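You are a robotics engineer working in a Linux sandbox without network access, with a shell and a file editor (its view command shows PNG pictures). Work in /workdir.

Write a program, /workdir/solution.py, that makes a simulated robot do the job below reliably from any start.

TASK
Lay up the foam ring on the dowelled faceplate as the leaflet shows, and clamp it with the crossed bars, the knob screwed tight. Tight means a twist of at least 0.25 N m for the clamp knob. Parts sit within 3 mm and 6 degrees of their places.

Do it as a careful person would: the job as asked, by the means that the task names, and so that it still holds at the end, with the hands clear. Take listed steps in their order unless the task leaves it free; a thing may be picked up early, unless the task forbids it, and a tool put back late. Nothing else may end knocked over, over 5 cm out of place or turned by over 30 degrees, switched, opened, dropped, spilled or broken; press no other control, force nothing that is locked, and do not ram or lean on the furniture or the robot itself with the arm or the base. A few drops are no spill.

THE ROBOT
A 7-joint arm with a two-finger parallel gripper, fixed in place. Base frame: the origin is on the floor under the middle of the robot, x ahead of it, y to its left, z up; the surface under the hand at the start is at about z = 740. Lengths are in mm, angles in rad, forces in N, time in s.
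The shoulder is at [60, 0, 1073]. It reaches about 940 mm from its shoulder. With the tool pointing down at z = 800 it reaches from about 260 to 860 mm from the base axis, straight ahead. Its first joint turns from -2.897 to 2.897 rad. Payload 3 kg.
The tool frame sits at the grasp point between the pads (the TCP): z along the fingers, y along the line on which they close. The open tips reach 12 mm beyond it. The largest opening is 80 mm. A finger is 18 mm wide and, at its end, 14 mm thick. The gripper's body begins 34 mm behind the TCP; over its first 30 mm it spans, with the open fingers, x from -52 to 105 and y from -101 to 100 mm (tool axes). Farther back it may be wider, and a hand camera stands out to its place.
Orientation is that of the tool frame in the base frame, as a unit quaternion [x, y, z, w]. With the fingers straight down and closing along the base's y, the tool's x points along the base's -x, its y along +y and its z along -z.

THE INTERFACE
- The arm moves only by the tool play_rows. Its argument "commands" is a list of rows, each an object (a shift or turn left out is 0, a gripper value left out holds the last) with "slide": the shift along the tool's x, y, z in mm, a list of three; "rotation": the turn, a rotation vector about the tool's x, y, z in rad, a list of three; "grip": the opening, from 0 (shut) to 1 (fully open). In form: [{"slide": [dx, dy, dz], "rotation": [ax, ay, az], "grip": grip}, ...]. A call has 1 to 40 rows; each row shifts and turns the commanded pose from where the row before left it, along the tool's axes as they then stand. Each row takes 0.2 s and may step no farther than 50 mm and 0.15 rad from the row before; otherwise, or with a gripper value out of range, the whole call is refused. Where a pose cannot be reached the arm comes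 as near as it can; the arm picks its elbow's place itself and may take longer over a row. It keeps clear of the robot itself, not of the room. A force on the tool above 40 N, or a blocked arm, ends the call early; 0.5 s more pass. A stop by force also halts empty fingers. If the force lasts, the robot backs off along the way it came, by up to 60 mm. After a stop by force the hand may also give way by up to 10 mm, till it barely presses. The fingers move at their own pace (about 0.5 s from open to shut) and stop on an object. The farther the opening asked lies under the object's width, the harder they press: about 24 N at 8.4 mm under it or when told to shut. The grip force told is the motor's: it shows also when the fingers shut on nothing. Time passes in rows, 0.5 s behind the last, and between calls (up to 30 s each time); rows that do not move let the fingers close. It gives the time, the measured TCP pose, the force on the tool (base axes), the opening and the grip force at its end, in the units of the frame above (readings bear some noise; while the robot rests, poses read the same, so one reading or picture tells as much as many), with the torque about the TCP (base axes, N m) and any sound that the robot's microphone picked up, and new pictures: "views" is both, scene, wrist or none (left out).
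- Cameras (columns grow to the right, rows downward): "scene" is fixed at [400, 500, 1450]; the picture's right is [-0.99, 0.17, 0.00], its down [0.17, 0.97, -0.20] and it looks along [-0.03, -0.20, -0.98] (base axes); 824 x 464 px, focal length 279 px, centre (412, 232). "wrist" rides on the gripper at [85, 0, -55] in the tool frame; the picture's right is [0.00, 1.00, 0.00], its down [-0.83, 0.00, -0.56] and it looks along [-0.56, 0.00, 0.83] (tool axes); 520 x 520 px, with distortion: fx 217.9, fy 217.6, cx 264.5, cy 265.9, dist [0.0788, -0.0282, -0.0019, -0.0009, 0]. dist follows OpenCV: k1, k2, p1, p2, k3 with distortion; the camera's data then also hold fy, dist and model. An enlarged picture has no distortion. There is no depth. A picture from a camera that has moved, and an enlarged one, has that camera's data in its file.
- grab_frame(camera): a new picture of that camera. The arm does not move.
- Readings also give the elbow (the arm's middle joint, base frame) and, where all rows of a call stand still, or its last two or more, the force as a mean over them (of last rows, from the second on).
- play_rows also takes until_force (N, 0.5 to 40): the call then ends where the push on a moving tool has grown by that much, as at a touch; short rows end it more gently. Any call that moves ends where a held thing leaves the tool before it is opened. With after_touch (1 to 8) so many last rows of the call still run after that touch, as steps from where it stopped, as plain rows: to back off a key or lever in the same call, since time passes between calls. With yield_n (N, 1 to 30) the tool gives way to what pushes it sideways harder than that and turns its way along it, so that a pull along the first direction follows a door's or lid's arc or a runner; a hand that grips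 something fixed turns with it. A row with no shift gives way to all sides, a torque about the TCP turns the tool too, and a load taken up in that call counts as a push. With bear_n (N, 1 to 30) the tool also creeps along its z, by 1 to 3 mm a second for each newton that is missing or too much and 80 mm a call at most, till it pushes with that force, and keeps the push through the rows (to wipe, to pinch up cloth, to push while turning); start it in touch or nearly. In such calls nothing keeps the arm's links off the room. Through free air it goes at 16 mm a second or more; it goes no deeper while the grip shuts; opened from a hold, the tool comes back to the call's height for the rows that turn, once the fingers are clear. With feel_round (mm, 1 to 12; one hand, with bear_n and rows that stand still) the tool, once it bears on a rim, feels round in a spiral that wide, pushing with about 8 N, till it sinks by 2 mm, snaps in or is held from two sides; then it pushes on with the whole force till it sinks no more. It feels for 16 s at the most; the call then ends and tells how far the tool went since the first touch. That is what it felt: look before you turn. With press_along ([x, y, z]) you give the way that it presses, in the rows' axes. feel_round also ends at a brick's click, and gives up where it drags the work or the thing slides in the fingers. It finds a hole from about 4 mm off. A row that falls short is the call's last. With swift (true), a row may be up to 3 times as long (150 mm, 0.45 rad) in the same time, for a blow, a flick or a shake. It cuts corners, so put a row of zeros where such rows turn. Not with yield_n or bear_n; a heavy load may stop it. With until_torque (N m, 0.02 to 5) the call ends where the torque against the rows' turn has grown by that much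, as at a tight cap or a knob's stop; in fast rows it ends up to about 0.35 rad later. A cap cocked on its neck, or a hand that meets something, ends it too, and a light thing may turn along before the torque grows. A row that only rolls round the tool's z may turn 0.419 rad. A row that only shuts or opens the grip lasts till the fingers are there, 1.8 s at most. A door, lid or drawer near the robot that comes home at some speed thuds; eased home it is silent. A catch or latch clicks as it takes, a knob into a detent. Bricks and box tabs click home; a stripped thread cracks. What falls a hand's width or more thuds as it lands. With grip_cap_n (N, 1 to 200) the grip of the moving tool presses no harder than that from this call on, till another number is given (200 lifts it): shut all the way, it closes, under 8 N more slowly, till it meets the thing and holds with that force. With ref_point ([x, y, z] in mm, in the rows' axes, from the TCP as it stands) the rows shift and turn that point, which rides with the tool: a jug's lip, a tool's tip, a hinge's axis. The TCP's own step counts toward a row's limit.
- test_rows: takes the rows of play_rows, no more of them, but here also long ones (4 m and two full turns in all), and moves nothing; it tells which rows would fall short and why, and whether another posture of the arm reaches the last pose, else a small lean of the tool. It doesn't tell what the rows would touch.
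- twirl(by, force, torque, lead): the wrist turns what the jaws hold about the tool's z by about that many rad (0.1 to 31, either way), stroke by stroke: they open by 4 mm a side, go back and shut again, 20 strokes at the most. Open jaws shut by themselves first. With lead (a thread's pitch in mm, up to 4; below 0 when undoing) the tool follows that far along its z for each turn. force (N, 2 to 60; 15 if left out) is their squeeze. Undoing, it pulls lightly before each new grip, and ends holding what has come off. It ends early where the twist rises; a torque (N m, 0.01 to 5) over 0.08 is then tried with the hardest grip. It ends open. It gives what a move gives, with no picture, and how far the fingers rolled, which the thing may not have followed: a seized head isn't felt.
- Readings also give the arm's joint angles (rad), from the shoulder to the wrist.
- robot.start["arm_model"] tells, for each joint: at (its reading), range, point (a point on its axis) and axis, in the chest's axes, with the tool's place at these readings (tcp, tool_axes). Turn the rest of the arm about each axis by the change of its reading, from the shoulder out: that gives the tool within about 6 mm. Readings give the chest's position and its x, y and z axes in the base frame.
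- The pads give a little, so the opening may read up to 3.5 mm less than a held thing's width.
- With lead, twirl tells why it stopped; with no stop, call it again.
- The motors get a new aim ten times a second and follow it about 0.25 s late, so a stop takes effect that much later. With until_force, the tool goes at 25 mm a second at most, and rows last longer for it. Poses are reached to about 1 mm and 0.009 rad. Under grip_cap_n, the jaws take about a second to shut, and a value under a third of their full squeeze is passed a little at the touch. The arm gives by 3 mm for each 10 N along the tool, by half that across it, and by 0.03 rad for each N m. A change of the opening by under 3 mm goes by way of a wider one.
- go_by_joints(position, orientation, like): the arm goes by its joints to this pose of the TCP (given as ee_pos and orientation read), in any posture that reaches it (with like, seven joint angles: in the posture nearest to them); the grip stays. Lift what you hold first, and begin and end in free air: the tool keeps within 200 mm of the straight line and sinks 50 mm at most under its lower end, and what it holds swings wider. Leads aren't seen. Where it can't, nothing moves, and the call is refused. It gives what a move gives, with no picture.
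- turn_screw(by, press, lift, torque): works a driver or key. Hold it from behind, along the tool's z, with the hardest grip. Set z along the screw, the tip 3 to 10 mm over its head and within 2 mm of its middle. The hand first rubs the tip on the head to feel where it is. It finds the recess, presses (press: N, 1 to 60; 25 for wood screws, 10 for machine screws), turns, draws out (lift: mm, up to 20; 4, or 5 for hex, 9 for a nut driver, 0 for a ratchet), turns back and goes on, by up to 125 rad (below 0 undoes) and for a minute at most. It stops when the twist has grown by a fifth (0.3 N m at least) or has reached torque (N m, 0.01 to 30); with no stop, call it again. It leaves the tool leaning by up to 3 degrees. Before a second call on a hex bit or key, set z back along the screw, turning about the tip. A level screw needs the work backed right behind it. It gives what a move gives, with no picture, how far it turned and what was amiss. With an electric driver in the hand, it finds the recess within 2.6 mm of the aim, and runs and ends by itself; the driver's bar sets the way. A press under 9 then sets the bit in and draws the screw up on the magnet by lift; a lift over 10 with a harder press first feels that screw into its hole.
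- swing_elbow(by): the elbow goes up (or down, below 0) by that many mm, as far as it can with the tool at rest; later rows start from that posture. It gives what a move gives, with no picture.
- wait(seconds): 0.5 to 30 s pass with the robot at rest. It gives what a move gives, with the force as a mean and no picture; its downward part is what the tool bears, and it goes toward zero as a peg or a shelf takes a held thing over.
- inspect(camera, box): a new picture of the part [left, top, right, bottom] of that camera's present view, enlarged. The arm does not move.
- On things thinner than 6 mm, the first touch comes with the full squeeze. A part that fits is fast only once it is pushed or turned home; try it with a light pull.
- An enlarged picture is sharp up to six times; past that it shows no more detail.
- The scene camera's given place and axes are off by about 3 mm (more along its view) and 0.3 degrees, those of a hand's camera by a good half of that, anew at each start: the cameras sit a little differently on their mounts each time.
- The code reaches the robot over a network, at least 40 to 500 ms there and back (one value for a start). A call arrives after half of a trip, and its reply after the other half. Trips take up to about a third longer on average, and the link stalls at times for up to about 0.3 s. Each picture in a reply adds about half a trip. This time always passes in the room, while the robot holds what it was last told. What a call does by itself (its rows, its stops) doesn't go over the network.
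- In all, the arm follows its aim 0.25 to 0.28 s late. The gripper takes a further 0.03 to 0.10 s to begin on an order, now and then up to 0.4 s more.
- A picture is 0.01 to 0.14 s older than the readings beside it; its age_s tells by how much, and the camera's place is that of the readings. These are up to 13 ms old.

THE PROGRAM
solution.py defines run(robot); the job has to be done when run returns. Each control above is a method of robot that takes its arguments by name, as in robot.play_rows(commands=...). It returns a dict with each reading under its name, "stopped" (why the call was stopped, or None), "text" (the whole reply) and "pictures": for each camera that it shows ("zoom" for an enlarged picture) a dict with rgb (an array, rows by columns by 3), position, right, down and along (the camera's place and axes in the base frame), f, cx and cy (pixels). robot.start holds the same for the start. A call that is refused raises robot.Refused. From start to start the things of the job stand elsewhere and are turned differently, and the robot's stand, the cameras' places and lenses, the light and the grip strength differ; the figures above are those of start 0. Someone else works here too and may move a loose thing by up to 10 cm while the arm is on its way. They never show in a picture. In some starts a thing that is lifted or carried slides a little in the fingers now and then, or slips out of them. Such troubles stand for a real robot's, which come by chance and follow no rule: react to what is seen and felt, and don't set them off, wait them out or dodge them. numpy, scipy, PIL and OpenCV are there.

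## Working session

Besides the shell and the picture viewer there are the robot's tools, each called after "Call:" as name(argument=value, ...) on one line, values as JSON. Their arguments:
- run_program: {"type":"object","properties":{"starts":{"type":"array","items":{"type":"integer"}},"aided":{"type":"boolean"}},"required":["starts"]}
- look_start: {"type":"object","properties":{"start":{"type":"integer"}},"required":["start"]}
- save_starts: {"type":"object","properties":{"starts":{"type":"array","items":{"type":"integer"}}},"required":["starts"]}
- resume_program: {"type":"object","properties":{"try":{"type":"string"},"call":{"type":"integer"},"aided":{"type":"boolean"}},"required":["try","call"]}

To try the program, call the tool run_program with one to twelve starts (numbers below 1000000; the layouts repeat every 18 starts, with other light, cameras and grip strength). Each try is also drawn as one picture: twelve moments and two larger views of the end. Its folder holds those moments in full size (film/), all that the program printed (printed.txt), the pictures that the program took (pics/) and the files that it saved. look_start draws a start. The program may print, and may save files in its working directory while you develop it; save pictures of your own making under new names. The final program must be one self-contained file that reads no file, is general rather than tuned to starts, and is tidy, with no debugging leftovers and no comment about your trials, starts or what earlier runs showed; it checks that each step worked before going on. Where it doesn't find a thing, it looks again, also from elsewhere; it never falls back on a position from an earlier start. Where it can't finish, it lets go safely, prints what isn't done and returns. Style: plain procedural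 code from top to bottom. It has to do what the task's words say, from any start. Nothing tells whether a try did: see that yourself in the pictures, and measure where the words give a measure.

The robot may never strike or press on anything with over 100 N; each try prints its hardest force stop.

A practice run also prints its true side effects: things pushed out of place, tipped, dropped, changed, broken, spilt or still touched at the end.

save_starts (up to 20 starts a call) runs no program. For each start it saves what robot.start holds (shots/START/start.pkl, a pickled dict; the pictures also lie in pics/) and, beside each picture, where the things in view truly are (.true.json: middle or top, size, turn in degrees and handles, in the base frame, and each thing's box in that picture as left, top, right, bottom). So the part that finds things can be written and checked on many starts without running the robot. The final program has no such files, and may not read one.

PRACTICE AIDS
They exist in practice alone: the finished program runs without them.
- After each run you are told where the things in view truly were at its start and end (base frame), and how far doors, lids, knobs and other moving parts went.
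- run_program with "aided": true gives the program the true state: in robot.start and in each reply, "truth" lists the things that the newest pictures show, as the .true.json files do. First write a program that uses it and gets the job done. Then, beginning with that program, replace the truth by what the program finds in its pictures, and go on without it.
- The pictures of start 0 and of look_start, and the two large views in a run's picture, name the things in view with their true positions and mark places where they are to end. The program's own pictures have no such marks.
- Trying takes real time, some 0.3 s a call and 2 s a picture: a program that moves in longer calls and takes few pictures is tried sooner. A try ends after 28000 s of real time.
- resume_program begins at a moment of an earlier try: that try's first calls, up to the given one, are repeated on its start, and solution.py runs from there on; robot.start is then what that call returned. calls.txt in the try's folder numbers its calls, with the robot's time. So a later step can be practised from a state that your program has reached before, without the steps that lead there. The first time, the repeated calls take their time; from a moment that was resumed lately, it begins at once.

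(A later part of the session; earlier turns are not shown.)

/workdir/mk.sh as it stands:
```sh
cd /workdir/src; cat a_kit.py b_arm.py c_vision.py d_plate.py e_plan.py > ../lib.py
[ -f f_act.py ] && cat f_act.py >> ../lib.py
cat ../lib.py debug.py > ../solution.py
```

View /workdir/runs/029_start10/film.png

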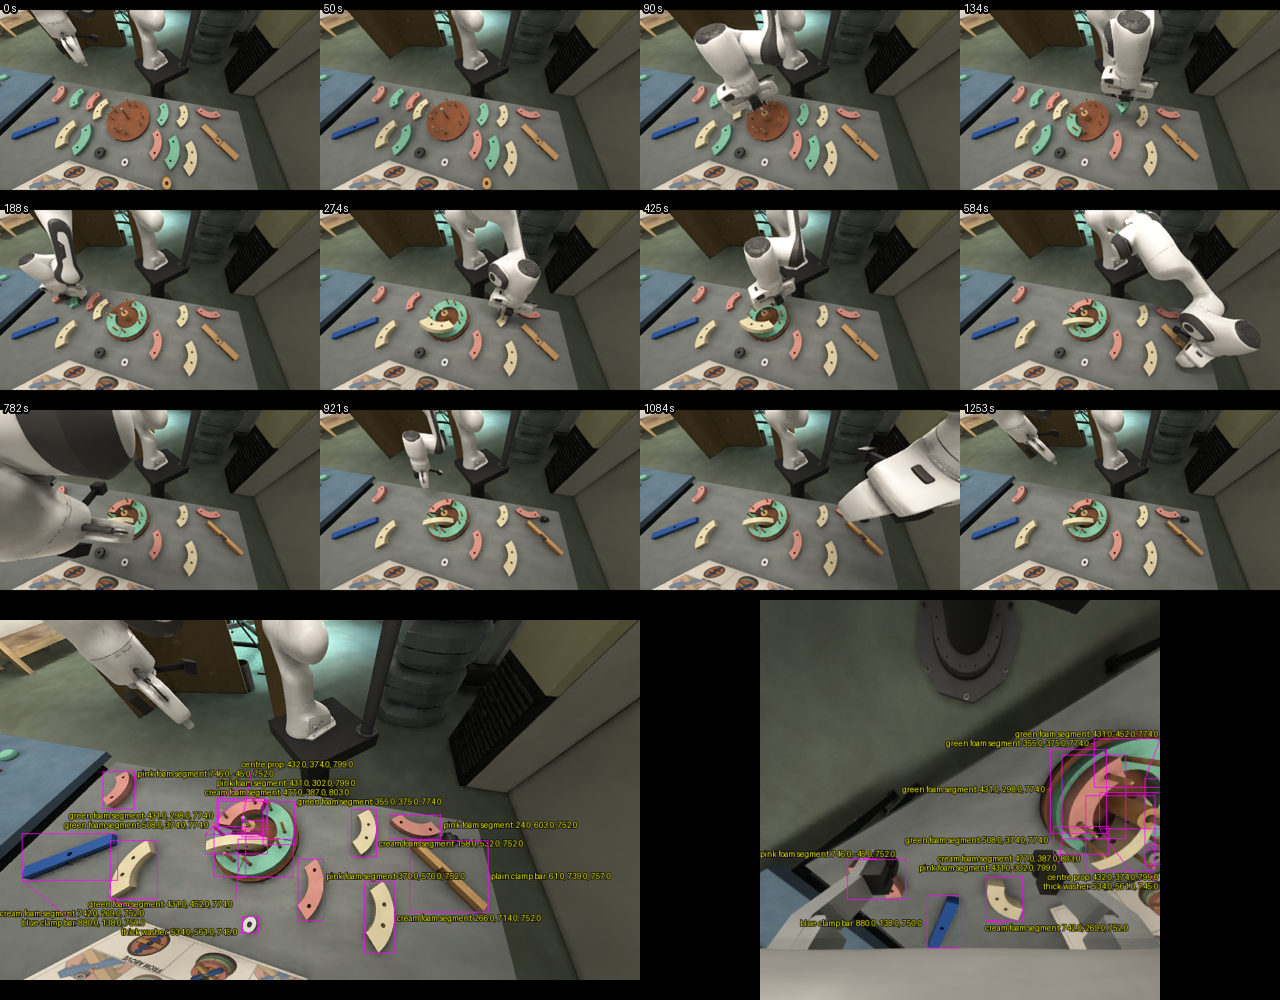

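```bash
cd /workdir; cat runs/029_start10/log.txt | cut -c1-200 | head -80; cat resume.py; cat src/debug.py
```

```text
 510  810.8 WAIT [619.5, 459.4, 831.5] [619.5, 459.5, 831.6] [0.489, 0.853, 0.257, 1.436, -0.258, 0.88, -0.435] [0.489, 0.853, 0.257, 1.436, -0.258, 0.881, -0.435]
 510  812.8 follow SHORT z 831.6 err [ 3.81 -0.27 26.97] rot [-0.86 -5.59 -5.24] F [0.6, 0.4, 0.0] | None
 510  812.8 pick knob False lean 0.00 turn 0.57 r 721
 512  814.0 VIEW 0 look_closely
 512  814.0   fit look_closely knob met 0.21 [-0.35 -2.5   0.  ] [ 0.    0.   -1.74] at [622.18 462.63 740.63]
 512  814.0   fit look_closely knob met 0.92 [-3.18  5.24  0.  ] [ 0.   0.  -2.4] at [615.63 459.2  768.63]
 512  814.0   fit look_closely knob met 0.92 [-0.06 -0.51  0.  ] [0.   0.   7.09] at [615.61 459.26 768.63]
 513  816.0 creep True z 784.1 err [-0.21  0.74 -0.53] rot [0.26 2.82 5.11] F [-0.1, 0.4, -1.0]
 514  818.0 creep True z 765.6 err [-0.01  0.14 -0.03] rot [-4.87 -6.66 -4.88] F [0.9, -0.7, -0.6]
 515  819.0 creep True z 762.2 err [-0.11  0.24 -0.43] rot [0.26 2.82 5.11] F [-0.1, -0.1, 0.0]
 516  820.5 set_grip 0.0 -> 42.0
 517  820.5 VIEW 1 first_hold
 517  820.5   fit first_hold knob met 0.84 [-0.23  1.35  0.  ] [-0. -0. -0.] at [615.13 460.62 768.63]
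 517  820.5   fit fit_held knob met 0.86 [-0.04 -0.49  0.36] [ 0.38 -1.42 -0.  ] at [615.13 460.12 768.99]
 517  820.5 first_hold misjudged [ 0.49 -0.09 -0.36]
 517  820.5 pick knob True lean 0.00 turn 0.70 r 721
 519  822.1 HEARD thud
 519  823.1 set_grip 70.0 -> 70.1
 520  823.1 WAIT [613.8, 458.2, 937.6] [613.8, 458.2, 937.5] [0.443, 0.688, 0.325, 1.445, -0.234, 1.047, -0.578] [0.443, 0.689, 0.325, 1.445, -0.234, 1.047, -0.578]
 520  823.1 DROPPED at [613.8 458.2 937.6]
 521  825.6 set_grip 52.0 -> 51.7
 525  830.5 VIEW 2 fell_on_pins
 525  830.5 fell_on_pins FELL False
 527  832.8 VIEW 3 look_over
 529  835.5 VIEW 4 look_over
 529  835.5 find_parts FALLEN knob [(array([521.49, 487.77, 740.63]), 3.14, 0.86)]
 529  835.5 update_parts missing [] n 1
 531  843.5 VIEW 5 look_over
 531  843.5 update_parts missing [] n 1
 533  851.8 VIEW 6 look_closely
 533  851.8   fit look_closely knob met 0.47 [0.08 3.79 0.  ] [ 0.    0.   -6.79] at [521.68 487.31 768.63]
 533  851.8   fit look_closely knob met 0.47 [ 3.12 -3.11  0.  ] [ 0.    0.   -1.28] at [509.91 476.56 740.63]
 533  851.8   fit look_closely knob met 0.19 [-3.61  0.19  0.  ] [-0.   -0.    0.03] at [518.42 496.06 716.63]
 533  851.8   fit look_closely knob met 0.23 [-1.53 -1.73  0.  ] [ 0.   -0.    0.82] at [526.61 501.37 744.63]
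 533  851.8   fit look_closely knob met 0.28 [-0.18 -0.35 -1.94] [-1.3   2.07  0.02] at [518.27 496.43 718.56]
 533  851.8   fit look_closely knob met 0.28 [0.47 0.65 0.  ] [ 0.   -0.    0.01] at [522.27 492.49 724.63]
 533  851.8   fit look_closely knob met 0.40 [-2.98 -4.36  0.  ] [ 0.    0.   -0.07] at [529.16 496.47 752.63]
 533  851.8   fit look_closely knob met 0.31 [1.55 0.93 0.  ] [ 0.   -0.    1.12] at [523.15 489.39 732.63]
 533  851.8   fit look_closely knob met 0.32 [0.23 0.28 0.  ] [ 0.   -0.    0.08] at [534.6  499.02 760.63]
 533  851.8   fit look_closely knob met 0.40 [ 2.91 -2.15 -3.54] [-5.19 -5.35 -7.67] at [526.28 491.2  736.16]
 533  851.8   fit look_closely knob met 0.47 [ 2.51 -3.34  0.  ] [ 0.    0.   -4.35] at [524.16 488.11 748.63]
 533  851.8   fit look_closely knob met 0.55 [-0.23 -2.73  0.  ] [ 0.   -0.    1.25] at [537.84 497.49 776.63]
 533  851.8   fit look_closely knob met 0.56 [ 3.62 -4.2  -0.83] [ 5.33  2.9  -7.07] at [527.85 492.25 749.46]
 533  851.8   fit look_closely knob met 0.29 [ 2.42 -5.08  0.  ] [-0.   -0.    4.47] at [524.06 487.12 756.63]
 533  851.8   fit look_closely knob met 0.46 [1.36 1.4  0.  ] [-0.    0.   -2.81] at [541.75 502.45 784.63]
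 533  851.8   fit look_closely knob met 0.58 [ 1.82  1.63 -0.12] [ 8.16 -1.07 -0.1 ] at [543.88 503.64 784.51]
 533  851.8   fit look_closely knob met 0.27 [-0.72 -0.76  0.  ] [ 0.   -0.    0.01] at [520.35 480.38 764.63]
 533  851.8   fit look_closely knob met 0.31 [2.32 0.55 0.  ] [ 0.   -0.    0.09] at [542.73 499.27 792.63]
 533  851.8   fit look_closely knob met 0.39 [12.45 -7.39 -5.71] [-2.66  6.55 -0.02] at [533.44 486.58 770.34]
 533  851.8   fit look_closely knob met 0.40 [1.74 0.04 0.  ] [0.   0.   3.32] at [522.66 478.08 768.63]
 533  851.8   fit look_closely knob met 0.36 [ 1.43 -3.18  0.  ] [ 0.    0.   -4.91] at [508.93 466.12 740.63]
 533  851.8   fit look_closely knob met 0.86 [0.06 0.12 0.  ] [ 0.    0.   -0.49] at [521.57 487.61 740.63]
 533  851.8   fit look_closely knob met 0.87 [-0.57  0.64  0.36] [-0.4  -0.23 -0.02] at [520.95 487.02 740.27]
 534  854.2 creep True z 779.3 err [-0.37 -0.21 -0.33] rot [ 0.97 -3.19 -2.88] F [0.8, 0.8, 0.1]
 535  856.3 creep True z 760.2 err [ 0.03 -0.01 -0.43] rot [2.01 4.31 5.05] F [0.3, 0.0, 0.4]
 536  857.3 creep True z 757.6 err [-0.07 -0.11 -0.03] rot [-1.54 -2.02 -2.65] F [-0.4, -0.1, -0.3]
 537  858.8 set_grip 0.0 -> 42.3
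 538  858.8 VIEW 7 first_hold
 538  858.8   fit first_hold knob met 0.83 [-0.72  0.64 -0.  ] [ 0. -0.  0.] at [520.83 487.   740.63]
 538  858.8 first_hold misjudged [0. 0. 0.]
 538  858.8 pick knob True lean 0.40 turn 3.03 r 671
 541  869.6 creep True z 774.7 err [-0.48  0.81  1.37] rot [-0.15  2.34  0.66] F [-0.1, -0.6, -0.5]
 542  871.3 creep False z 771.3 err [-0.28  0.61  9.97] rot [-3.37  2.68  1.82] F [0.9, 0.2, 0.1]
 543  872.3 set_grip 52.0 -> 52.4
 548  881.0 VIEW 8 look_over
 548  881.0 update_parts missing ['knob'] n 0
 548  881.0 stand_up STAND UP tilt 1.76 True
 550  886.0 VIEW 9 look_over
 550  886.0 find_parts FALLEN knob []
 550  886.0 update_parts missing ['knob'] n 0
 552  898.5 VIEW 10 look_over
 552  898.5 find_parts FALLEN knob []
 552  898.5 update_parts missing ['knob'] n 0
 554  907.0 VIEW 11 look_over
 554  907.0 find_parts FALLEN knob [(array([438.76,  73.91, 768.03]), 0.8, 0.67)]
 554  907.0 update_parts missing [] n 1
 556  920.9 VIEW 12 look_closely
 556  920.9   fit look_closely knob met 0.25 [ 1.93 -1.83 -1.99] [-0.98 -0.   -0.95] at [442.76  68.97 748.52]
 556  920.9   fit look_closely knob met 0.34 [0.19 1.87 0.2 ] [ 0.39  0.   -0.38] at [423.27  71.93 768.03]
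 556  920.9   fit look_closely knob met 0.38 [ 0.8   1.25 -3.03] [-2.45 -0.06 -0.02] at [424.58  70.35 765.35]
import sys,pickle,os
os.system('sh /workdir/mk.sh')
S=pickle.load(open(f'/workdir/runs/{sys.argv[1]}/states.pkl','rb'))
st=[s for s in S if len(s[2]['placed'])==int(sys.argv[2])][0]
s=open('/workdir/solution.py').read().replace('_RESUME = None','_RESUME = '+repr(pickle.dumps(st)))
open('/workdir/solution.py','w').write(s); print('resume at call',st[0],st[1])


# ---- development hooks
import pickle as _pickle, time as _time, sys as _sys, copy as _copy
np.set_printoptions(precision=2, suppress=True, linewidth=200)
_views, _log, _calls = [], [], [0]
def _say(*a):
    _log.append('%4d %6.1f ' % (_calls[0], job['reading']['t']) + ' '.join(str(x) for x in a))
def _state():
    s = {k: job[k] for k in job if k not in ('robot', 'reading', 'parts')}
    s['parts'] = [{k: p[k] for k in p if k != 'view'} for p in job['parts']]
    return _copy.deepcopy(s)
_make_view = make_view
def make_view(picture, on_hand):
    view = _make_view(picture, on_hand)
    view['n'] = len(_views)
    _views.append(dict(picture=dict(picture), on_hand=on_hand, reading={k: job['reading'][k] for k in ('t', 'ee_pos', 'orientation', 'opening')},
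                       job=_state(), call=_calls[0], fits=[], by=_sys._getframe(2).f_code.co_name))
    _views[-1]['picture']['rgb'] = cv2.imencode('.png', picture['rgb'])[1]
    _say('VIEW', view['n'], _views[-1]['by'])
    return view
_fit_shape = fit_shape
def fit_shape(view, kind, guess, *a, **k):
    where, met = _fit_shape(view, kind, guess, *a, **k)
    by = _sys._getframe(1).f_code.co_name
    if by == 'fit_lying':
        by = _sys._getframe(2).f_code.co_name
    if by not in ('find_parts', 'tilted_guesses', 'fallen_fits', 'fit_plate', 'follow_plate', 'fell_on_pins', 'reach_knob', '<listcomp>', '<genexpr>') and not (by == 'fit_held' and len(a[1]) < 5):
        _views[view['n']]['fits'].append((kind, guess, where, met))
        d = inverse(guess @ pose(own_middle(kind))) @ where @ pose(own_middle(kind))
        _say('  fit', by, kind, 'met %.2f' % met, d[:3, 3], np.degrees(turn_of(d)), 'at', middle(kind, where))
    return where, met
def _wrap(name, show):
    f = globals()[name]
    def g(*a, **k):
        r = f(*a, **k)
        t = show(r, *a, **k)
        if t is not None:
            _say(name, t)
        return r
    globals()[name] = g
def _err(target):
    t = tool_now()
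    return 'z %.1f err %s rot %s F %s' % (t[2, 3], t[:3, 3] - target[:3, 3], 1000 * turn_of(t @ inverse(target)), job['reading']['force'])
_wrap('creep', lambda r, target, *a: '%s %s' % (r, _err(target)))
_wrap('follow', lambda r, path, *a, **k: None if r or 'changed by as much' in str(job['reading']['stopped']) else 'SHORT %s | %s' % (_err(path[-1]), str(job['reading']['stopped'])[:50]))
_wrap('set_grip', lambda r, o: '%.1f -> %.1f' % (o, r))
_wrap('pick', lambda r, part, grasp: '%s %s lean %.2f turn %.2f r %.0f' % (part['kind'], r is not None, lean_of(grasp), wrist_turn(part['pose'] @ grasp), polar((part['pose'] @ grasp)[:3, 3])[0]))
_wrap('slide', lambda r, part, shift, tool: '%s %s lean %.2f' % (part['kind'], shift, lean_of(tool)))
_wrap('do_step', lambda r, kind: '%s %s ==========' % (kind, r))
_wrap('update_parts', lambda r, *a: 'missing %s n %d' % (missing_kinds(), len(job['parts'])))
_wrap('calibrate', lambda r, *a: 'met %.2f plate %s yaw %.2f mount %s %s' % (r, job['plate'][:3, 3], np.degrees(yaw_of(job['plate'])), job['mount'][:3, 3], 1000 * turn_of(job['mount'])))
_wrap('lower_onto_pins', lambda r, kind, tool, o: '%s entry %.1f %s' % (r, tool[2, 3] + entry_height(kind), _err(tool)))
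def _held(r, view, kind, held):
    if r is None: return 'NONE'
    _views[view['n']]['held'] = (kind, held, r)
    d = r @ inverse(held)
    if apart(kind, r, held) > 3:
        _views[view['n']]['fits'] = [(kind, None, tool_now() @ r, 0)]
        return 'SLID %s shift %s turn %s met %.2f' % (kind, d[:3, 3], np.degrees(turn_of(d)), edges_met(dict(view, solids=[]), kind, tool_now() @ r))
_wrap('fit_held', _held)
_wrap('is_seated', lambda r, *a: None if r else 'NOT SEATED')
_wrap('seen_on_seat', lambda r, *a: None if r else 'UNSEEN')
_wrap('fell_on_pins', lambda r, *a: 'FELL %s' % r)
_wrap('stand_up', lambda r, part: 'STAND UP tilt %.2f %s' % (tilt_of(part['kind'], part['pose']), r) if is_toppled(part['kind'], part['pose']) else None)
_wrap('plan_moving', lambda r, *a: 'MOVING %s' % (r is not None))
_wrap('first_hold', lambda r, *a: 'misjudged %s' % job['misjudged'])
_wrap('find_parts', lambda r, view, kind, c, h, fallen: 'FALLEN %s %s' % (kind, [(middle(kind, w), round(float(tilt_of(kind, w)), 2), round(float(edges_met(view, kind, w)), 2)) for w in r]) if fallen and not _views[view['n']]['fits'].extend((kind, w, w, 0) for w in r) else None)
_wrap('settle', lambda r, *a: 'SETTLE %s' % r)
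_wrap('put_back', lambda r, *a: 'PUT BACK')
_wrap('look_closely', lambda r, p: None if r else 'GONE ' + p['kind'])
_wrap('plate_in_place', lambda r, p: None if r else 'PLATE GONE')
_states = []
_do_step = do_step
def do_step(kind):
    _states.append((_calls[0], kind, _state()))
    return _do_step(kind)
_DROP, _STOP = [], 99
_go_to = go_to
def go_to(target, hanging=15.0, opening=None):
    if job.get('carried') and _DROP and _DROP[0][0] == job['carried'][0]['kind']:
        share = _DROP.pop(0)[1]
        top = at_height(job['aim'], travel_height(hanging))
        follow([top])
        if share:
            path = level_path(job['aim'], at_height(target, top[2, 3]))
            follow(path[:max(1, int(share * len(path)))])
        set_grip(70)
        job['robot'].wait(seconds=1); _say('DROPPED at', tool_now()[:3, 3])
        return False
    return _go_to(target, hanging, opening)
_steps_left = steps_left
_do_step2 = do_step
def do_step(kind):
    return len(job['placed']) < _STOP and _do_step2(kind)
_RESUME = None
if _RESUME:
    def look_round():
        _calls[0], _, state = _pickle.loads(_RESUME)
        job.update(state)
        for p in job['parts']: p.setdefault('seen_from', p['pose'][:3, 3] + 300 * UP)
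        return True
class _Robot:
    def __init__(self, robot):
        self._r, self.start, self.Refused = robot, robot.start, robot.Refused
    def __getattr__(self, name):
        def call(**k):
            r = getattr(self._r, name)(**k)
            _calls[0] += 1
            if 'feel_round' in k:
                _say('FEEL', repr(r['text']))
            if name == 'wait':
                _say('WAIT', job['reading']['ee_pos'], r['ee_pos'], job['reading']['joint angles'], r['joint angles'])
            if name == 'twirl':
                _say(name, k, {x: r[x] for x in r if x in ('ee_pos', 'force', 'ft_torque', 'opening', 'stopped', 'heard', 'strokes', 'fingers rolled')}, '')
            elif r.get('heard'):
                _say('HEARD', r['heard'])
            return r
        return call
_run = run
def run(robot):
    t0 = _time.process_time()
    try:
        _run(_Robot(robot))
    finally:
        _pickle.dump(_views, open('views.pkl', 'wb'))
        _pickle.dump(_states, open('states.pkl', 'wb'))
        open('log.txt', 'w').write('\n'.join(_log) + '\n')
        print('cpu', round(_time.process_time() - t0), 'views', len(_views), 'placed', len(job['placed']))
```

```bash
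cd /workdir; grep -v "fit look_closely" runs/029_start10/log.txt | cut -c1-200 | sed -n 45,200p
```

```text
 552  898.5 VIEW 10 look_over
 552  898.5 find_parts FALLEN knob []
 552  898.5 update_parts missing ['knob'] n 0
 554  907.0 VIEW 11 look_over
 554  907.0 find_parts FALLEN knob [(array([438.76,  73.91, 768.03]), 0.8, 0.67)]
 554  907.0 update_parts missing [] n 1
 556  920.9 VIEW 12 look_closely
 559  925.7 VIEW 13 look_over
 559  925.7 find_parts FALLEN knob [(array([603.34, -90.56, 765.2 ]), 1.59, 0.89)]
 559  925.7 update_parts missing [] n 1
 559  925.7 look_closely GONE knob
 559  925.7 pick knob False lean 0.60 turn -0.42 r 390
 559  925.7 stand_up STAND UP tilt 0.80 True
 561  947.6 VIEW 14 look_closely
 561  947.6 pick knob False lean 0.71 turn 1.01 r 555
 561  947.6 stand_up STAND UP tilt 1.54 True
 563  949.6 VIEW 15 look_closely
 564  952.1 creep True z 787.2 err [0.48 0.48 0.75] rot [ 2.9   1.66 -0.31] F [0.1, 0.3, 0.1]
 565  954.1 creep True z 767.6 err [ 0.28 -0.02  0.15] rot [-5.23  0.06  0.8 ] F [0.2, -0.5, -0.5]
 566  955.4 creep True z 764.0 err [ 0.28  0.28 -0.45] rot [-4.36  0.44 -1.63] F [-0.2, -0.7, 0.4]
 567  956.6 set_grip 0.0 -> 0.0
 568  957.8 set_grip 57.0 -> 57.0
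 572  964.1 VIEW 16 look_over
 572  964.1 update_parts missing ['knob'] n 0
 572  964.1 pick knob False lean 0.66 turn 1.02 r 556
 572  964.1 stand_up STAND UP tilt 1.54 True
 574  969.3 VIEW 17 look_over
 574  969.3 find_parts FALLEN knob []
 574  969.3 update_parts missing ['knob'] n 0
 576  983.0 VIEW 18 look_over
 576  983.0 find_parts FALLEN knob []
 576  983.0 update_parts missing ['knob'] n 0
 578  996.4 VIEW 19 look_over
 578  996.4 find_parts FALLEN knob [(array([1147.92,  173.11,  762.63]), 1.57, 0.89)]
 578  996.4 update_parts missing [] n 1
 578  996.4 plan_moving MOVING False
 578  996.4 stand_up STAND UP tilt 1.57 False
 580 1007.0 VIEW 20 look_over
 580 1007.0 find_parts FALLEN knob []
 580 1007.0 update_parts missing ['knob'] n 0
 582 1015.4 VIEW 21 look_over
 582 1015.4 find_parts FALLEN knob []
 582 1015.4 update_parts missing ['knob'] n 0
 584 1029.4 VIEW 22 look_over
 584 1029.4 find_parts FALLEN knob []
 584 1029.4 update_parts missing ['knob'] n 0
 586 1044.0 VIEW 23 look_over
 586 1044.0 find_parts FALLEN knob [(array([1150.56,  157.32,  762.63]), 1.57, 0.79)]
 586 1044.0 update_parts missing [] n 1
 586 1044.0 plan_moving MOVING False
 586 1044.0 stand_up STAND UP tilt 1.57 False
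 588 1056.1 VIEW 24 look_over
 588 1056.1 find_parts FALLEN knob []
 588 1056.1 update_parts missing ['knob'] n 0
 590 1068.4 VIEW 25 look_over
 590 1068.4 find_parts FALLEN knob []
 590 1068.4 update_parts missing ['knob'] n 0
 592 1084.2 VIEW 26 look_over
 592 1084.2 find_parts FALLEN knob []
 592 1084.2 update_parts missing ['knob'] n 0
 594 1093.2 VIEW 27 look_over
 594 1093.2 find_parts FALLEN knob []
 594 1093.2 update_parts missing ['knob'] n 0
 596 1111.5 VIEW 28 look_over
 596 1111.5 find_parts FALLEN knob []
 596 1111.5 update_parts missing ['knob'] n 0
 598 1114.9 VIEW 29 look_over
 598 1114.9 find_parts FALLEN knob [(array([  88.43, 1029.01,  762.63]), 1.57, 0.82)]
 598 1114.9 update_parts missing [] n 1
 598 1114.9 plan_moving MOVING False
 598 1114.9 stand_up STAND UP tilt 1.57 False
 600 1120.7 VIEW 30 look_over
 600 1120.7 find_parts FALLEN knob [(array([ 46.73, 794.41, 762.63]), 1.57, 0.68)]
 600 1120.7 update_parts missing [] n 1
 600 1120.7 plan_moving MOVING False
 600 1120.7 stand_up STAND UP tilt 1.57 False
 602 1139.1 VIEW 31 look_closely
 605 1147.6 VIEW 32 look_over
 605 1147.6 find_parts FALLEN knob []
 605 1147.6 update_parts missing ['knob'] n 0
 605 1147.6 look_closely GONE knob
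 605 1147.6 slide knob [-10.61 -10.61   0.  ] lean 0.20
 607 1156.0 VIEW 33 look_over
 607 1156.0 find_parts FALLEN knob [(array([223.64, 264.07, 764.39]), 1.57, 0.67)]
 607 1156.0 update_parts missing [] n 1
 607 1156.0 plan_moving MOVING True
 609 1172.3 VIEW 34 look_closely
 612 1178.0 VIEW 35 look_over
 612 1178.0 find_parts FALLEN knob []
 612 1178.0 update_parts missing ['knob'] n 0
 612 1178.0 look_closely GONE knob
 612 1178.0 pick knob False lean 0.77 turn 1.28 r 313
 612 1178.0 stand_up STAND UP tilt 1.57 True
 614 1193.4 VIEW 36 look_over
 614 1193.4 find_parts FALLEN knob [(array([229.66, 268.7 , 764.13]), 1.54, 0.66)]
 614 1193.4 update_parts missing [] n 1
 614 1193.4 plan_moving MOVING True
 616 1208.5 VIEW 37 look_closely
 619 1214.4 VIEW 38 look_over
 619 1214.4 find_parts FALLEN knob [(array([438.74,  94.8 , 762.63]), 1.57, 0.73)]
 619 1214.4 update_parts missing [] n 1
 619 1214.4 look_closely GONE knob
 619 1214.4 pick knob False lean 1.34 turn 1.21 r 320
 619 1214.4 stand_up STAND UP tilt 1.54 True
 621 1231.4 VIEW 39 look_closely
 621 1231.4 pick knob False lean 0.69 turn 0.52 r 381
 621 1231.4 stand_up STAND UP tilt 1.57 True
 623 1233.5 VIEW 40 look_closely
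 623 1233.5 pick knob False lean 0.69 turn 0.55 r 382
 623 1233.5 stand_up STAND UP tilt 1.45 True
 625 1235.6 VIEW 41 look_closely
 625 1235.6 pick knob False lean 0.57 turn 0.56 r 383
 625 1235.6 stand_up STAND UP tilt 1.45 True
 627 1237.7 VIEW 42 look_closely
 628 1239.7 creep True z 781.3 err [ 0.81  0.9  -0.19] rot [-6.05  2.13  4.31] F [0.3, 0.5, -0.3]
 629 1241.7 creep True z 761.9 err [ 0.21  1.3  -0.59] rot [1.46 0.41 3.58] F [-1.2, 0.7, 0.3]
 630 1242.7 creep True z 759.8 err [0.11 0.2  0.31] rot [-0.06 -0.11 -5.61] F [0.0, 0.1, 0.3]
 631 1243.8 set_grip 0.0 -> 0.0
 632 1245.0 set_grip 57.0 -> 57.0
 636 1250.9 VIEW 43 look_over
 636 1250.9 update_parts missing ['knob'] n 0
 636 1250.9 pick knob False lean 0.57 turn 0.56 r 382
 636 1250.9 stand_up STAND UP tilt 1.45 True
 636 1250.9 do_step knob False ==========
```

```bash
cd /workdir; cat src/a_kit.py src/b_arm.py
```

```text
"""Lay up the foam ring on the dowelled faceplate and clamp it, in the leaflet's order.

Lengths are in mm, angles in rad. A pose is a 4x4 matrix in the base frame. A part's own frame lies in its top
face, z up: at its hole, or for a foam segment at the centre of the ring, with x through the segment's middle.
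"""
import itertools

import cv2
import numpy as np
from scipy import ndimage
from scipy.spatial import KDTree
from scipy.spatial.transform import Rotation

# ---------------------------------------------------------------- the kit and the robot

STEPS = ['prop'] + ['green'] * 4 + ['cream'] * 4 + ['pink'] * 4 + ['plain', 'blue', 'washer', 'knob']
SEGMENTS = {'green': (109.0, 30.0), 'cream': (105.0, 15.0), 'pink': (101.0, 30.0)}    # outer radius, holes' degrees
ROUNDS = {'prop': 17.0, 'washer': 16.0, 'knob': 22.0}                                 # outer radius
BARS = ('plain', 'blue')
HEIGHT = dict(prop=75.0, green=25.0, cream=25.0, pink=25.0, plain=20.0, blue=20.0, washer=10.0, knob=28.0,
              plate=21.0)
SEAT = dict(prop=75.0, green=25.0, cream=50.0, pink=75.0, plain=95.0, blue=95.0, washer=105.0, knob=133.0)
RING_INNER, SEGMENT_HOLE, STUD_HOLE, KNOB_HUB, KNOB_STAR = 63.1, 4.8, 5.8, 11.0, 16.0
BAR_HALF_LENGTH, BAR_HALF_WIDTH, NOTCH_HALF = 100.0, 17.0, 17.9
PLATE_RADIUS, PLATE_HEIGHT, DOWEL_HEIGHT, STUD_HEIGHT = 120.0, 21.0, 90.0, 122.5
LEAFLET_HALF, LEAFLET_SLOPE = 214.0, 0.42
DOWEL_ANGLES = np.radians([quarter + side for quarter in (0, 90, 180, 270) for side in (-15, 15)])
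DOWELS = 84.1 * np.c_[np.cos(DOWEL_ANGLES), np.sin(DOWEL_ANGLES)]
GRASP_HEIGHT = dict(prop=-7.0, green=-3.0, cream=-3.0, pink=-3.0, plain=-2.0, blue=-2.0, washer=3.5, knob=-6.0)
PITCHES = (0.0, -0.12, 0.12, -0.25, 0.25, 0.4)
SIDE_PITCHES = (-0.2, -0.3, -0.4, 0.8, 0.88, -0.1, 0.0, 0.7, 0.6, 0.15, 0.3, 0.45)
STEADY = dict(prop=0.22, washer=0.6, knob=0.3)      # tilt from which a part rocks upright by itself
APPROACH_GAP, RELEASE_GAP, HOVER = 13.0, 8.0, 42.0
NUDGES = ((0, 0), (0.9, 0.5), (-0.9, -0.5), (-0.5, 0.9), (0.5, -0.9))
THREAD_PITCH, KNOB_TORQUE = 1.5, 0.45

# Hue (degrees) and range of saturation in the plane of log(R/G), log(B/G), against the grey of the table.
COLOURS = dict(green=(-160, 0.18, 2.0), cream=(-70, 0.10, 0.42), pink=(-5, 0.18, 0.9), blue=(135, 0.22, 3.0),
               plain=(-58, 0.30, 1.3), prop=(-58, 0.30, 1.3), plate=(-33, 0.35, 1.5))

TABLE_GUESS = 740.0
SHOULDER = np.array([60.0, 0.0, 1073.0])
WRIST_NEAR, WRIST_FAR = 222.0, 709.0        # usable distances from the shoulder to the wrist
YAW_RANGE = (-1.75, 3.3)                    # usable yaw of the tool against the arm's direction
CAMERA_PLACE = np.array([85.0, -1.0, -55.5])
CAMERA_AXES = np.array([[0.0, 1.0, 0.0], [-0.827, 0.0, -0.562], [-0.562, 0.0, 0.827]])
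PLATE_STANDS = ((0.0, 0.5, 235, 0), (-1.3, 0.0, 165, 60), (-0.3, 0.0, 165, -70), (0.6, 0.15, 290, 100),
                (1.4, -0.15, 235, -80), (2.0, 0.0, 165, 70), (2.9, 0.0, 175, -40))
UP = np.array([0.0, 0.0, 1.0])

job = {}    # what is known of the arm, the table and the parts


# ---------------------------------------------------------------- poses

def pose(place=(0, 0, 0), turn=(0, 0, 0)):
    matrix = np.eye(4)
    matrix[:3, :3] = cv2.Rodrigues(np.array(turn, float))[0]
    matrix[:3, 3] = place
    return matrix


def flat(x, y, z, yaw=0.0):
    return pose((x, y, z), (0, 0, yaw))


def tool_down(place, yaw, pitch=0.0):
    """Fingers down, the camera behind them as seen along yaw; a positive pitch swings the tips backward."""
    return flat(*place, yaw) @ pose(turn=(0, np.pi + pitch, 0))


def shifted(matrix, shift):
    return pose(shift) @ matrix


def raised(matrix, height):
    return shifted(matrix, (0, 0, height))


def at_height(matrix, z):
    return raised(matrix, z - matrix[2, 3])


def inverse(matrix):
    return np.linalg.inv(matrix)


def apply(matrix, points):
    return np.asarray(points, float) @ matrix[:3, :3].T + matrix[:3, 3]


def turn_of(matrix):
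    return Rotation.from_matrix(matrix[:3, :3]).as_rotvec()


def angle_between(a, b):
    return np.linalg.norm(turn_of(inverse(a) @ b))


def yaw_of(matrix):
    return np.arctan2(matrix[1, 0], matrix[0, 0])


def lean_of(matrix):
    return np.arccos(min(1.0, abs(matrix[2, 2])))


def backed(tool, distance):
    """The tool drawn back from a grasp, as straight up as the pads' plane allows."""
    way = UP - tool[2, 1] * tool[:3, 1]
    return shifted(tool, distance * way / np.linalg.norm(way))


def direction(angle):
    return np.array([np.cos(angle), np.sin(angle), 0.0])


def polar(place):
    x, y = np.asarray(place[:2]) - SHOULDER[:2]
    return np.hypot(x, y), np.arctan2(y, x)


def lean_and_yaw(tool):
    """Splits the tool's orientation into its lean from straight down and its yaw, unwound as the wrist has it."""
    axis = np.cross(-UP, tool[:3, 2])
    lean = axis / max(np.linalg.norm(axis), 1e-9) * np.arccos(np.clip(-tool[2, 2], -1, 1))
    upright = pose(turn=-lean) @ tool
    middle = polar(tool[:3, 3])[1] + np.mean(YAW_RANGE)
    yaw = np.arctan2(-upright[1, 0], -upright[0, 0])
    return lean, middle + (yaw - middle + np.pi) % (2 * np.pi) - np.pi


def wrist_turn(tool):
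    return lean_and_yaw(tool)[1] - polar(tool[:3, 3])[1]


def in_reach(tool, spare=0.0):
    flange = tool[:3, 3] - 207.0 * tool[:3, 2] - SHOULDER
    along = flange @ tool[:3, 2]
    across = np.linalg.norm(flange - along * tool[:3, 2])
    return (WRIST_NEAR + spare < np.hypot(along, across - 88.0) < WRIST_FAR - spare
            and YAW_RANGE[0] + spare / 100 < wrist_turn(tool) < YAW_RANGE[1] - spare / 100)


# ---------------------------------------------------------------- shapes

def own_middle(kind):
    """The middle of the part's top face, in its own frame."""
    return np.array([0.92 * (SEGMENTS[kind][0] + RING_INNER) / 2 if kind in SEGMENTS else 0.0, 0.0, 0.0])


def middle(kind, where):
    return apply(where, own_middle(kind))


def outline_distance(kind, x, y):
    """Signed distance from the part's outline as seen from above, in its own frame."""
    if kind in SEGMENTS:
        radius = np.hypot(x, y)
        a, b = np.maximum(radius - SEGMENTS[kind][0], RING_INNER - radius), (np.abs(y) - x) * np.sqrt(0.5)
    elif kind in BARS:
        a, b = np.abs(x) - BAR_HALF_LENGTH, np.abs(y) - BAR_HALF_WIDTH
    else:
        return np.hypot(x, y) - ROUNDS.get(kind, PLATE_RADIUS)
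    return beyond_both(a, b)


def solid_distance(kind, where, points):
    x, y, z = apply(inverse(where), points).T
    return beyond_both(outline_distance(kind, x, y), np.maximum(z, -z - HEIGHT[kind]))


def apart(kind, a, b):
    """The farthest that a point of the part lies apart in these two poses."""
    points = np.array([(0, 0, 0), (0, 0, -HEIGHT[kind])]) if kind in ROUNDS else EDGES[kind][::7, :3]
    return np.linalg.norm(apply(a, points) - apply(b, points), axis=1).max()


def tilt_of(kind, where):
    """How far the part is from upright; all but the knob and the bars are alike both ways up."""
    return np.arccos(np.clip(where[2, 2], -1, 1)) if kind in BARS + ('knob',) else lean_of(where)


def is_toppled(kind, where):
    return tilt_of(kind, where) > (0.3 if kind in ROUNDS else 0.7)


def above_table(kind, where):
    return apply(where, POINTS[kind])[:, 2].min() - job['table']


def is_plain_upright(kind, where):
    return tilt_of(kind, where) < 0.01 and above_table(kind, where) < 1


def is_over_plate(place, margin):
    return np.linalg.norm(place[:2] - job['plate'][:2, 3]) < PLATE_RADIUS + margin


def placed_parts():
    return [(kind, job['plate'] @ seat) for kind, seat in job['placed']]


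def solids_near(place, but=None):
    """The plate, the parts on it and the loose parts round this place, as (kind, pose)."""
    solids = [(part['kind'], part['pose']) for part in job['parts'] if part is not but]
    solids += placed_parts() + [('plate', job['plate'])]
    return [(kind, where) for kind, where in solids if solid_distance(kind, where, [place])[0] < 130]


def beyond_both(a, b):
    return np.hypot(np.maximum(a, 0), np.maximum(b, 0)) + np.minimum(np.maximum(a, b), 0)


def arc_edge(centre, radius, count, span=np.pi, outward=1, cap=1):
    """Edge samples, one to a row: point, tangent, normal of the side face, normal of the top or bottom face.

    A sample without the last lies on a round side and shows only in outline."""
    angles = np.linspace(-span, span, count, endpoint=span < np.pi)
    radial = np.c_[np.cos(angles), np.sin(angles), np.zeros(count)]
    return np.c_[centre + radius * radial, np.cross(UP, radial), outward * radial, np.tile(cap * UP, (count, 1))]


def line_edge(start, end, count, side, cap=1):
    tangent = np.subtract(end, start) / np.linalg.norm(np.subtract(end, start))
    return np.c_[np.linspace(start, end, count), np.tile(np.r_[tangent, side, cap * UP], (count, 1))]


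def hole_edge(centre, radius, cap=1):
    return arc_edge(centre, radius, 20, outward=0, cap=cap)


def segment_edges(kind):
    outer, holes = SEGMENTS[kind]
    edges = []
    for z, cap in ((0.0, 1), (-HEIGHT[kind], -1)):
        edges += [arc_edge((0, 0, z), outer, 36, 0.74, 1, cap), arc_edge((0, 0, z), RING_INNER, 24, 0.72, -1, cap)]
        for side in (-1, 1):
            along, out = direction(side * np.pi / 4), direction(side * 3 * np.pi / 4)
            origin = z * UP - 0.5 * out
            edges.append(line_edge(origin + (RING_INNER + 3) * along, origin + (outer - 3) * along, 14, out, cap))
            edges.append(hole_edge(z * UP + np.hypot(*DOWELS[0]) * direction(side * np.radians(holes)),
                                   SEGMENT_HOLE, cap))
    return edges


def bar_edges(kind):
    length, width, notched = BAR_HALF_LENGTH, BAR_HALF_WIDTH, 1 if kind == 'plain' else -1
    edges = []
    for z, cap in ((0.0, 1), (-HEIGHT[kind], -1)):
        floor = -HEIGHT[kind] / 2 if cap == notched else z
        edges.append(hole_edge((0, 0, floor), STUD_HOLE, cap))
        for s in (-1, 1):
            edges += [line_edge((e * 21, s * width, z), (e * 97, s * width, z), 16, (0, s, 0), cap) for e in (-1, 1)]
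            edges.append(line_edge((-14, s * width, floor), (14, s * width, floor), 6, (0, s, 0), cap))
            edges.append(line_edge((s * length, -14, z), (s * length, 14, z), 14, (s, 0, 0), cap))
            if cap == notched:
                edges.append(line_edge((s * NOTCH_HALF, -14, z), (s * NOTCH_HALF, 14, z), 10, (-s, 0, 0), cap))
    return edges


def round_edges(kind):
    radius, depth = ROUNDS[kind], KNOB_STAR if kind == 'knob' else HEIGHT[kind]
    hole = 5.3 if kind == 'knob' else STUD_HOLE
    edges = [arc_edge((0, 0, 0), radius, 48), hole_edge((0, 0, 0), hole),
             arc_edge((0, 0, -depth), radius, 48, cap=-1), hole_edge((0, 0, -HEIGHT[kind]), hole, -1)]
    if kind == 'knob':
        edges.append(arc_edge((0, 0, -HEIGHT[kind]), KNOB_HUB, 32, outward=0, cap=-1))
    if kind == 'prop':
        sides = [direction(angle) for angle in np.arange(48) * np.pi / 24]
        edges += [line_edge(radius * side - 4 * UP, radius * side - (depth - 4) * UP, 14, side, 0) for side in sides]
    return edges


EDGES = {kind: np.vstack(segment_edges(kind)) for kind in SEGMENTS}
EDGES.update({kind: np.vstack(bar_edges(kind)) for kind in BARS})
EDGES.update({kind: np.vstack(round_edges(kind)) for kind in ROUNDS})
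EDGES['rim'] = arc_edge((0, 0, 0), PLATE_RADIUS, 90)
EDGES['tips'] = np.vstack([arc_edge((x, y, DOWEL_HEIGHT), 2.1, 12) for x, y in DOWELS])
EDGES['plate'] = np.vstack([EDGES['rim'], EDGES['tips'], arc_edge((0, 0, STUD_HEIGHT), 4.0, 16)])


def face_points(kind):
    """Points all over the part's top face and along its edges."""
    x, y = np.mgrid[-120:121:8, -120:121:8].reshape(2, -1)
    inside = outline_distance(kind, x, y) < 0
    return np.vstack([np.c_[x, y, 0 * x][inside], EDGES[kind][:, :3]])


POINTS = {kind: face_points(kind) for kind in EDGES if kind in HEIGHT}
PINS = [(x, y, 4.0, DOWEL_HEIGHT) for x, y in DOWELS] + [(0.0, 0.0, 5.0, STUD_HEIGHT)]
POINTS['plate'] = np.vstack([face_points('rim')] + [arc_edge((x, y, z), radius, 8)[:, :3] for x, y, radius, top in PINS
                                                     for z in np.linspace(10, top, 12)])
POINTS['leaflet'] = np.array([(LEAFLET_SLOPE * up, side, up) for up in range(0, 290, 10)
                              for side in np.linspace(-LEAFLET_HALF - 10, LEAFLET_HALF + 10, 45)])

# Boxes round the hand, in the tool's frame: body, its swell, the box at its back, camera, bracket, wrist.
HAND_BOXES = [((-22, -103, -100), (22, 103, -34)), ((-32, -70, -100), (32, 70, -50)), ((-53, -35, -100), (0, 35, -55)),
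              ((72, -16, -80), (108, 16, -40)), ((0, -8, -100), (85, 8, -66)), ((-65, -90, -190), (65, 90, -105))]


def finger_boxes(opening):
    boxes = []
    for inner, outer, near, far in ((0, 14, -8, 12), (4, 21, -21, -8), (4, 27, -34, -21)):
        inner, outer = inner + opening / 2, outer + opening / 2
        boxes += [((-9, inner, near), (9, outer, far)), ((-9, -outer, near), (9, -inner, far))]
    return boxes


def corners(low, high):
    return np.array(list(itertools.product(*zip(low, high))), float)


HAND_CORNERS = np.vstack([corners(*box) for box in HAND_BOXES])


# ---------------------------------------------------------------- the arm

def tool_now():
    reading = job['reading']
    return pose(reading['ee_pos'], Rotation.from_quat(reading['orientation']).as_rotvec())


def is_at(aim, slack):
    return np.linalg.norm(tool_now()[:3, 3] - aim[:3, 3]) < slack and angle_between(tool_now(), aim) < slack / 200


def note(reading, aim=None, trust=0.0):
    """Takes in a reply and tells whether the arm got to the aim.

    The arm wanders about its aim, more so in fast moves. The pose from which the next rows count is therefore moved
    toward the measured one only by the share trust."""
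    job['reading'] = reading
    expected = aim is not None and not reading['stopped']
    if expected and not is_at(aim, 5):
        job['reading'] = job['robot'].wait(seconds=1.5)
    arrived = expected and is_at(aim, 11)
    job['aim'] = tool_now()
    if arrived:
        job['aim'] = shifted(job['aim'], (1 - trust) * (aim[:3, 3] - job['aim'][:3, 3]))
    return arrived


def rows_between(start, end, step):
    turn = turn_of(inverse(start) @ end)
    shift = end[:3, 3] - start[:3, 3]
    count = int(max(1, np.ceil(np.linalg.norm(shift) / step), np.ceil(np.linalg.norm(turn) / 0.14)))
    axes = [(start @ pose(turn=turn * i / count))[:3, :3] for i in range(count)]
    return [{'slide': (a.T @ shift / count).tolist(), 'rotation': (turn / count).tolist()} for a in axes]


def follow(path, step=45.0, opening=None, **options):
    """Moves the tool through the poses of the path. Tells whether it got to the last one."""
    rows, aims = [], []
    aim = job['aim']
    for end in path:
        for row in rows_between(aim, end, step):
            aim = aim @ pose(row['slide'], row['rotation'])
            rows.append(row)
            aims.append(aim)
    if opening is not None:
        rows[0]['grip'] = min(opening / 80.0, 1.0)
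    for first in range(0, len(rows), 40):
        reply = job['robot'].play_rows(commands=rows[first:first + 40], **options)
        if not note(reply, aims[first:first + 40][-1], 0.5 if step < 4 else 0.15):
            return False
    return True


def set_grip(opening):
    note(job['robot'].play_rows(commands=[{'grip': min(opening / 80.0, 1.0)}]), job['aim'])
    return job['reading']['opening']


def level_path(start, end):
    """Straight from pose to pose, round the zone too near the shoulder, the wrist turning within its range."""
    (lean_a, yaw_a), (lean_b, yaw_b) = lean_and_yaw(start), lean_and_yaw(end)
    nearest = min(polar(start[:3, 3])[0], polar(end[:3, 3])[0], 360.0)
    count = int(max(1, np.ceil(np.linalg.norm(end[:3, 3] - start[:3, 3]) / 38), np.ceil(abs(yaw_b - yaw_a) / 0.125),
                    np.ceil(np.linalg.norm(lean_b - lean_a) / 0.06)))
    path = []
    for share in np.arange(1, count + 1) / count:
        place = start[:3, 3] + share * (end[:3, 3] - start[:3, 3])
        radius, azimuth = polar(place)
        place = place + max(0.0, nearest - radius) * direction(azimuth)
        path.append(pose(place, lean_a + share * (lean_b - lean_a)) @ tool_down((0, 0, 0), yaw_a + share * (yaw_b - yaw_a)))
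    return path


def travel_height(hanging=15.0):
    return job['table'] + PLATE_HEIGHT + STUD_HEIGHT + hanging + 25.0


def go_to(target, hanging=15.0, opening=None):
    """Up, across above the stud with what hangs under the tool, and down to the target, where it settles."""
    start, height = job['aim'], travel_height(hanging)
    if np.linalg.norm(target[:2, 3] - start[:2, 3]) < 25 and angle_between(start, target) < 0.3:
        return follow([target] * 3, opening=opening)
    if start[2, 3] < height - 5 and not follow([at_height(start, height)]):
        return False
    path = level_path(job['aim'], at_height(target, max(height, target[2, 3])))
    return follow(path + [path[-1]] + [target] * 4, opening=opening)
```

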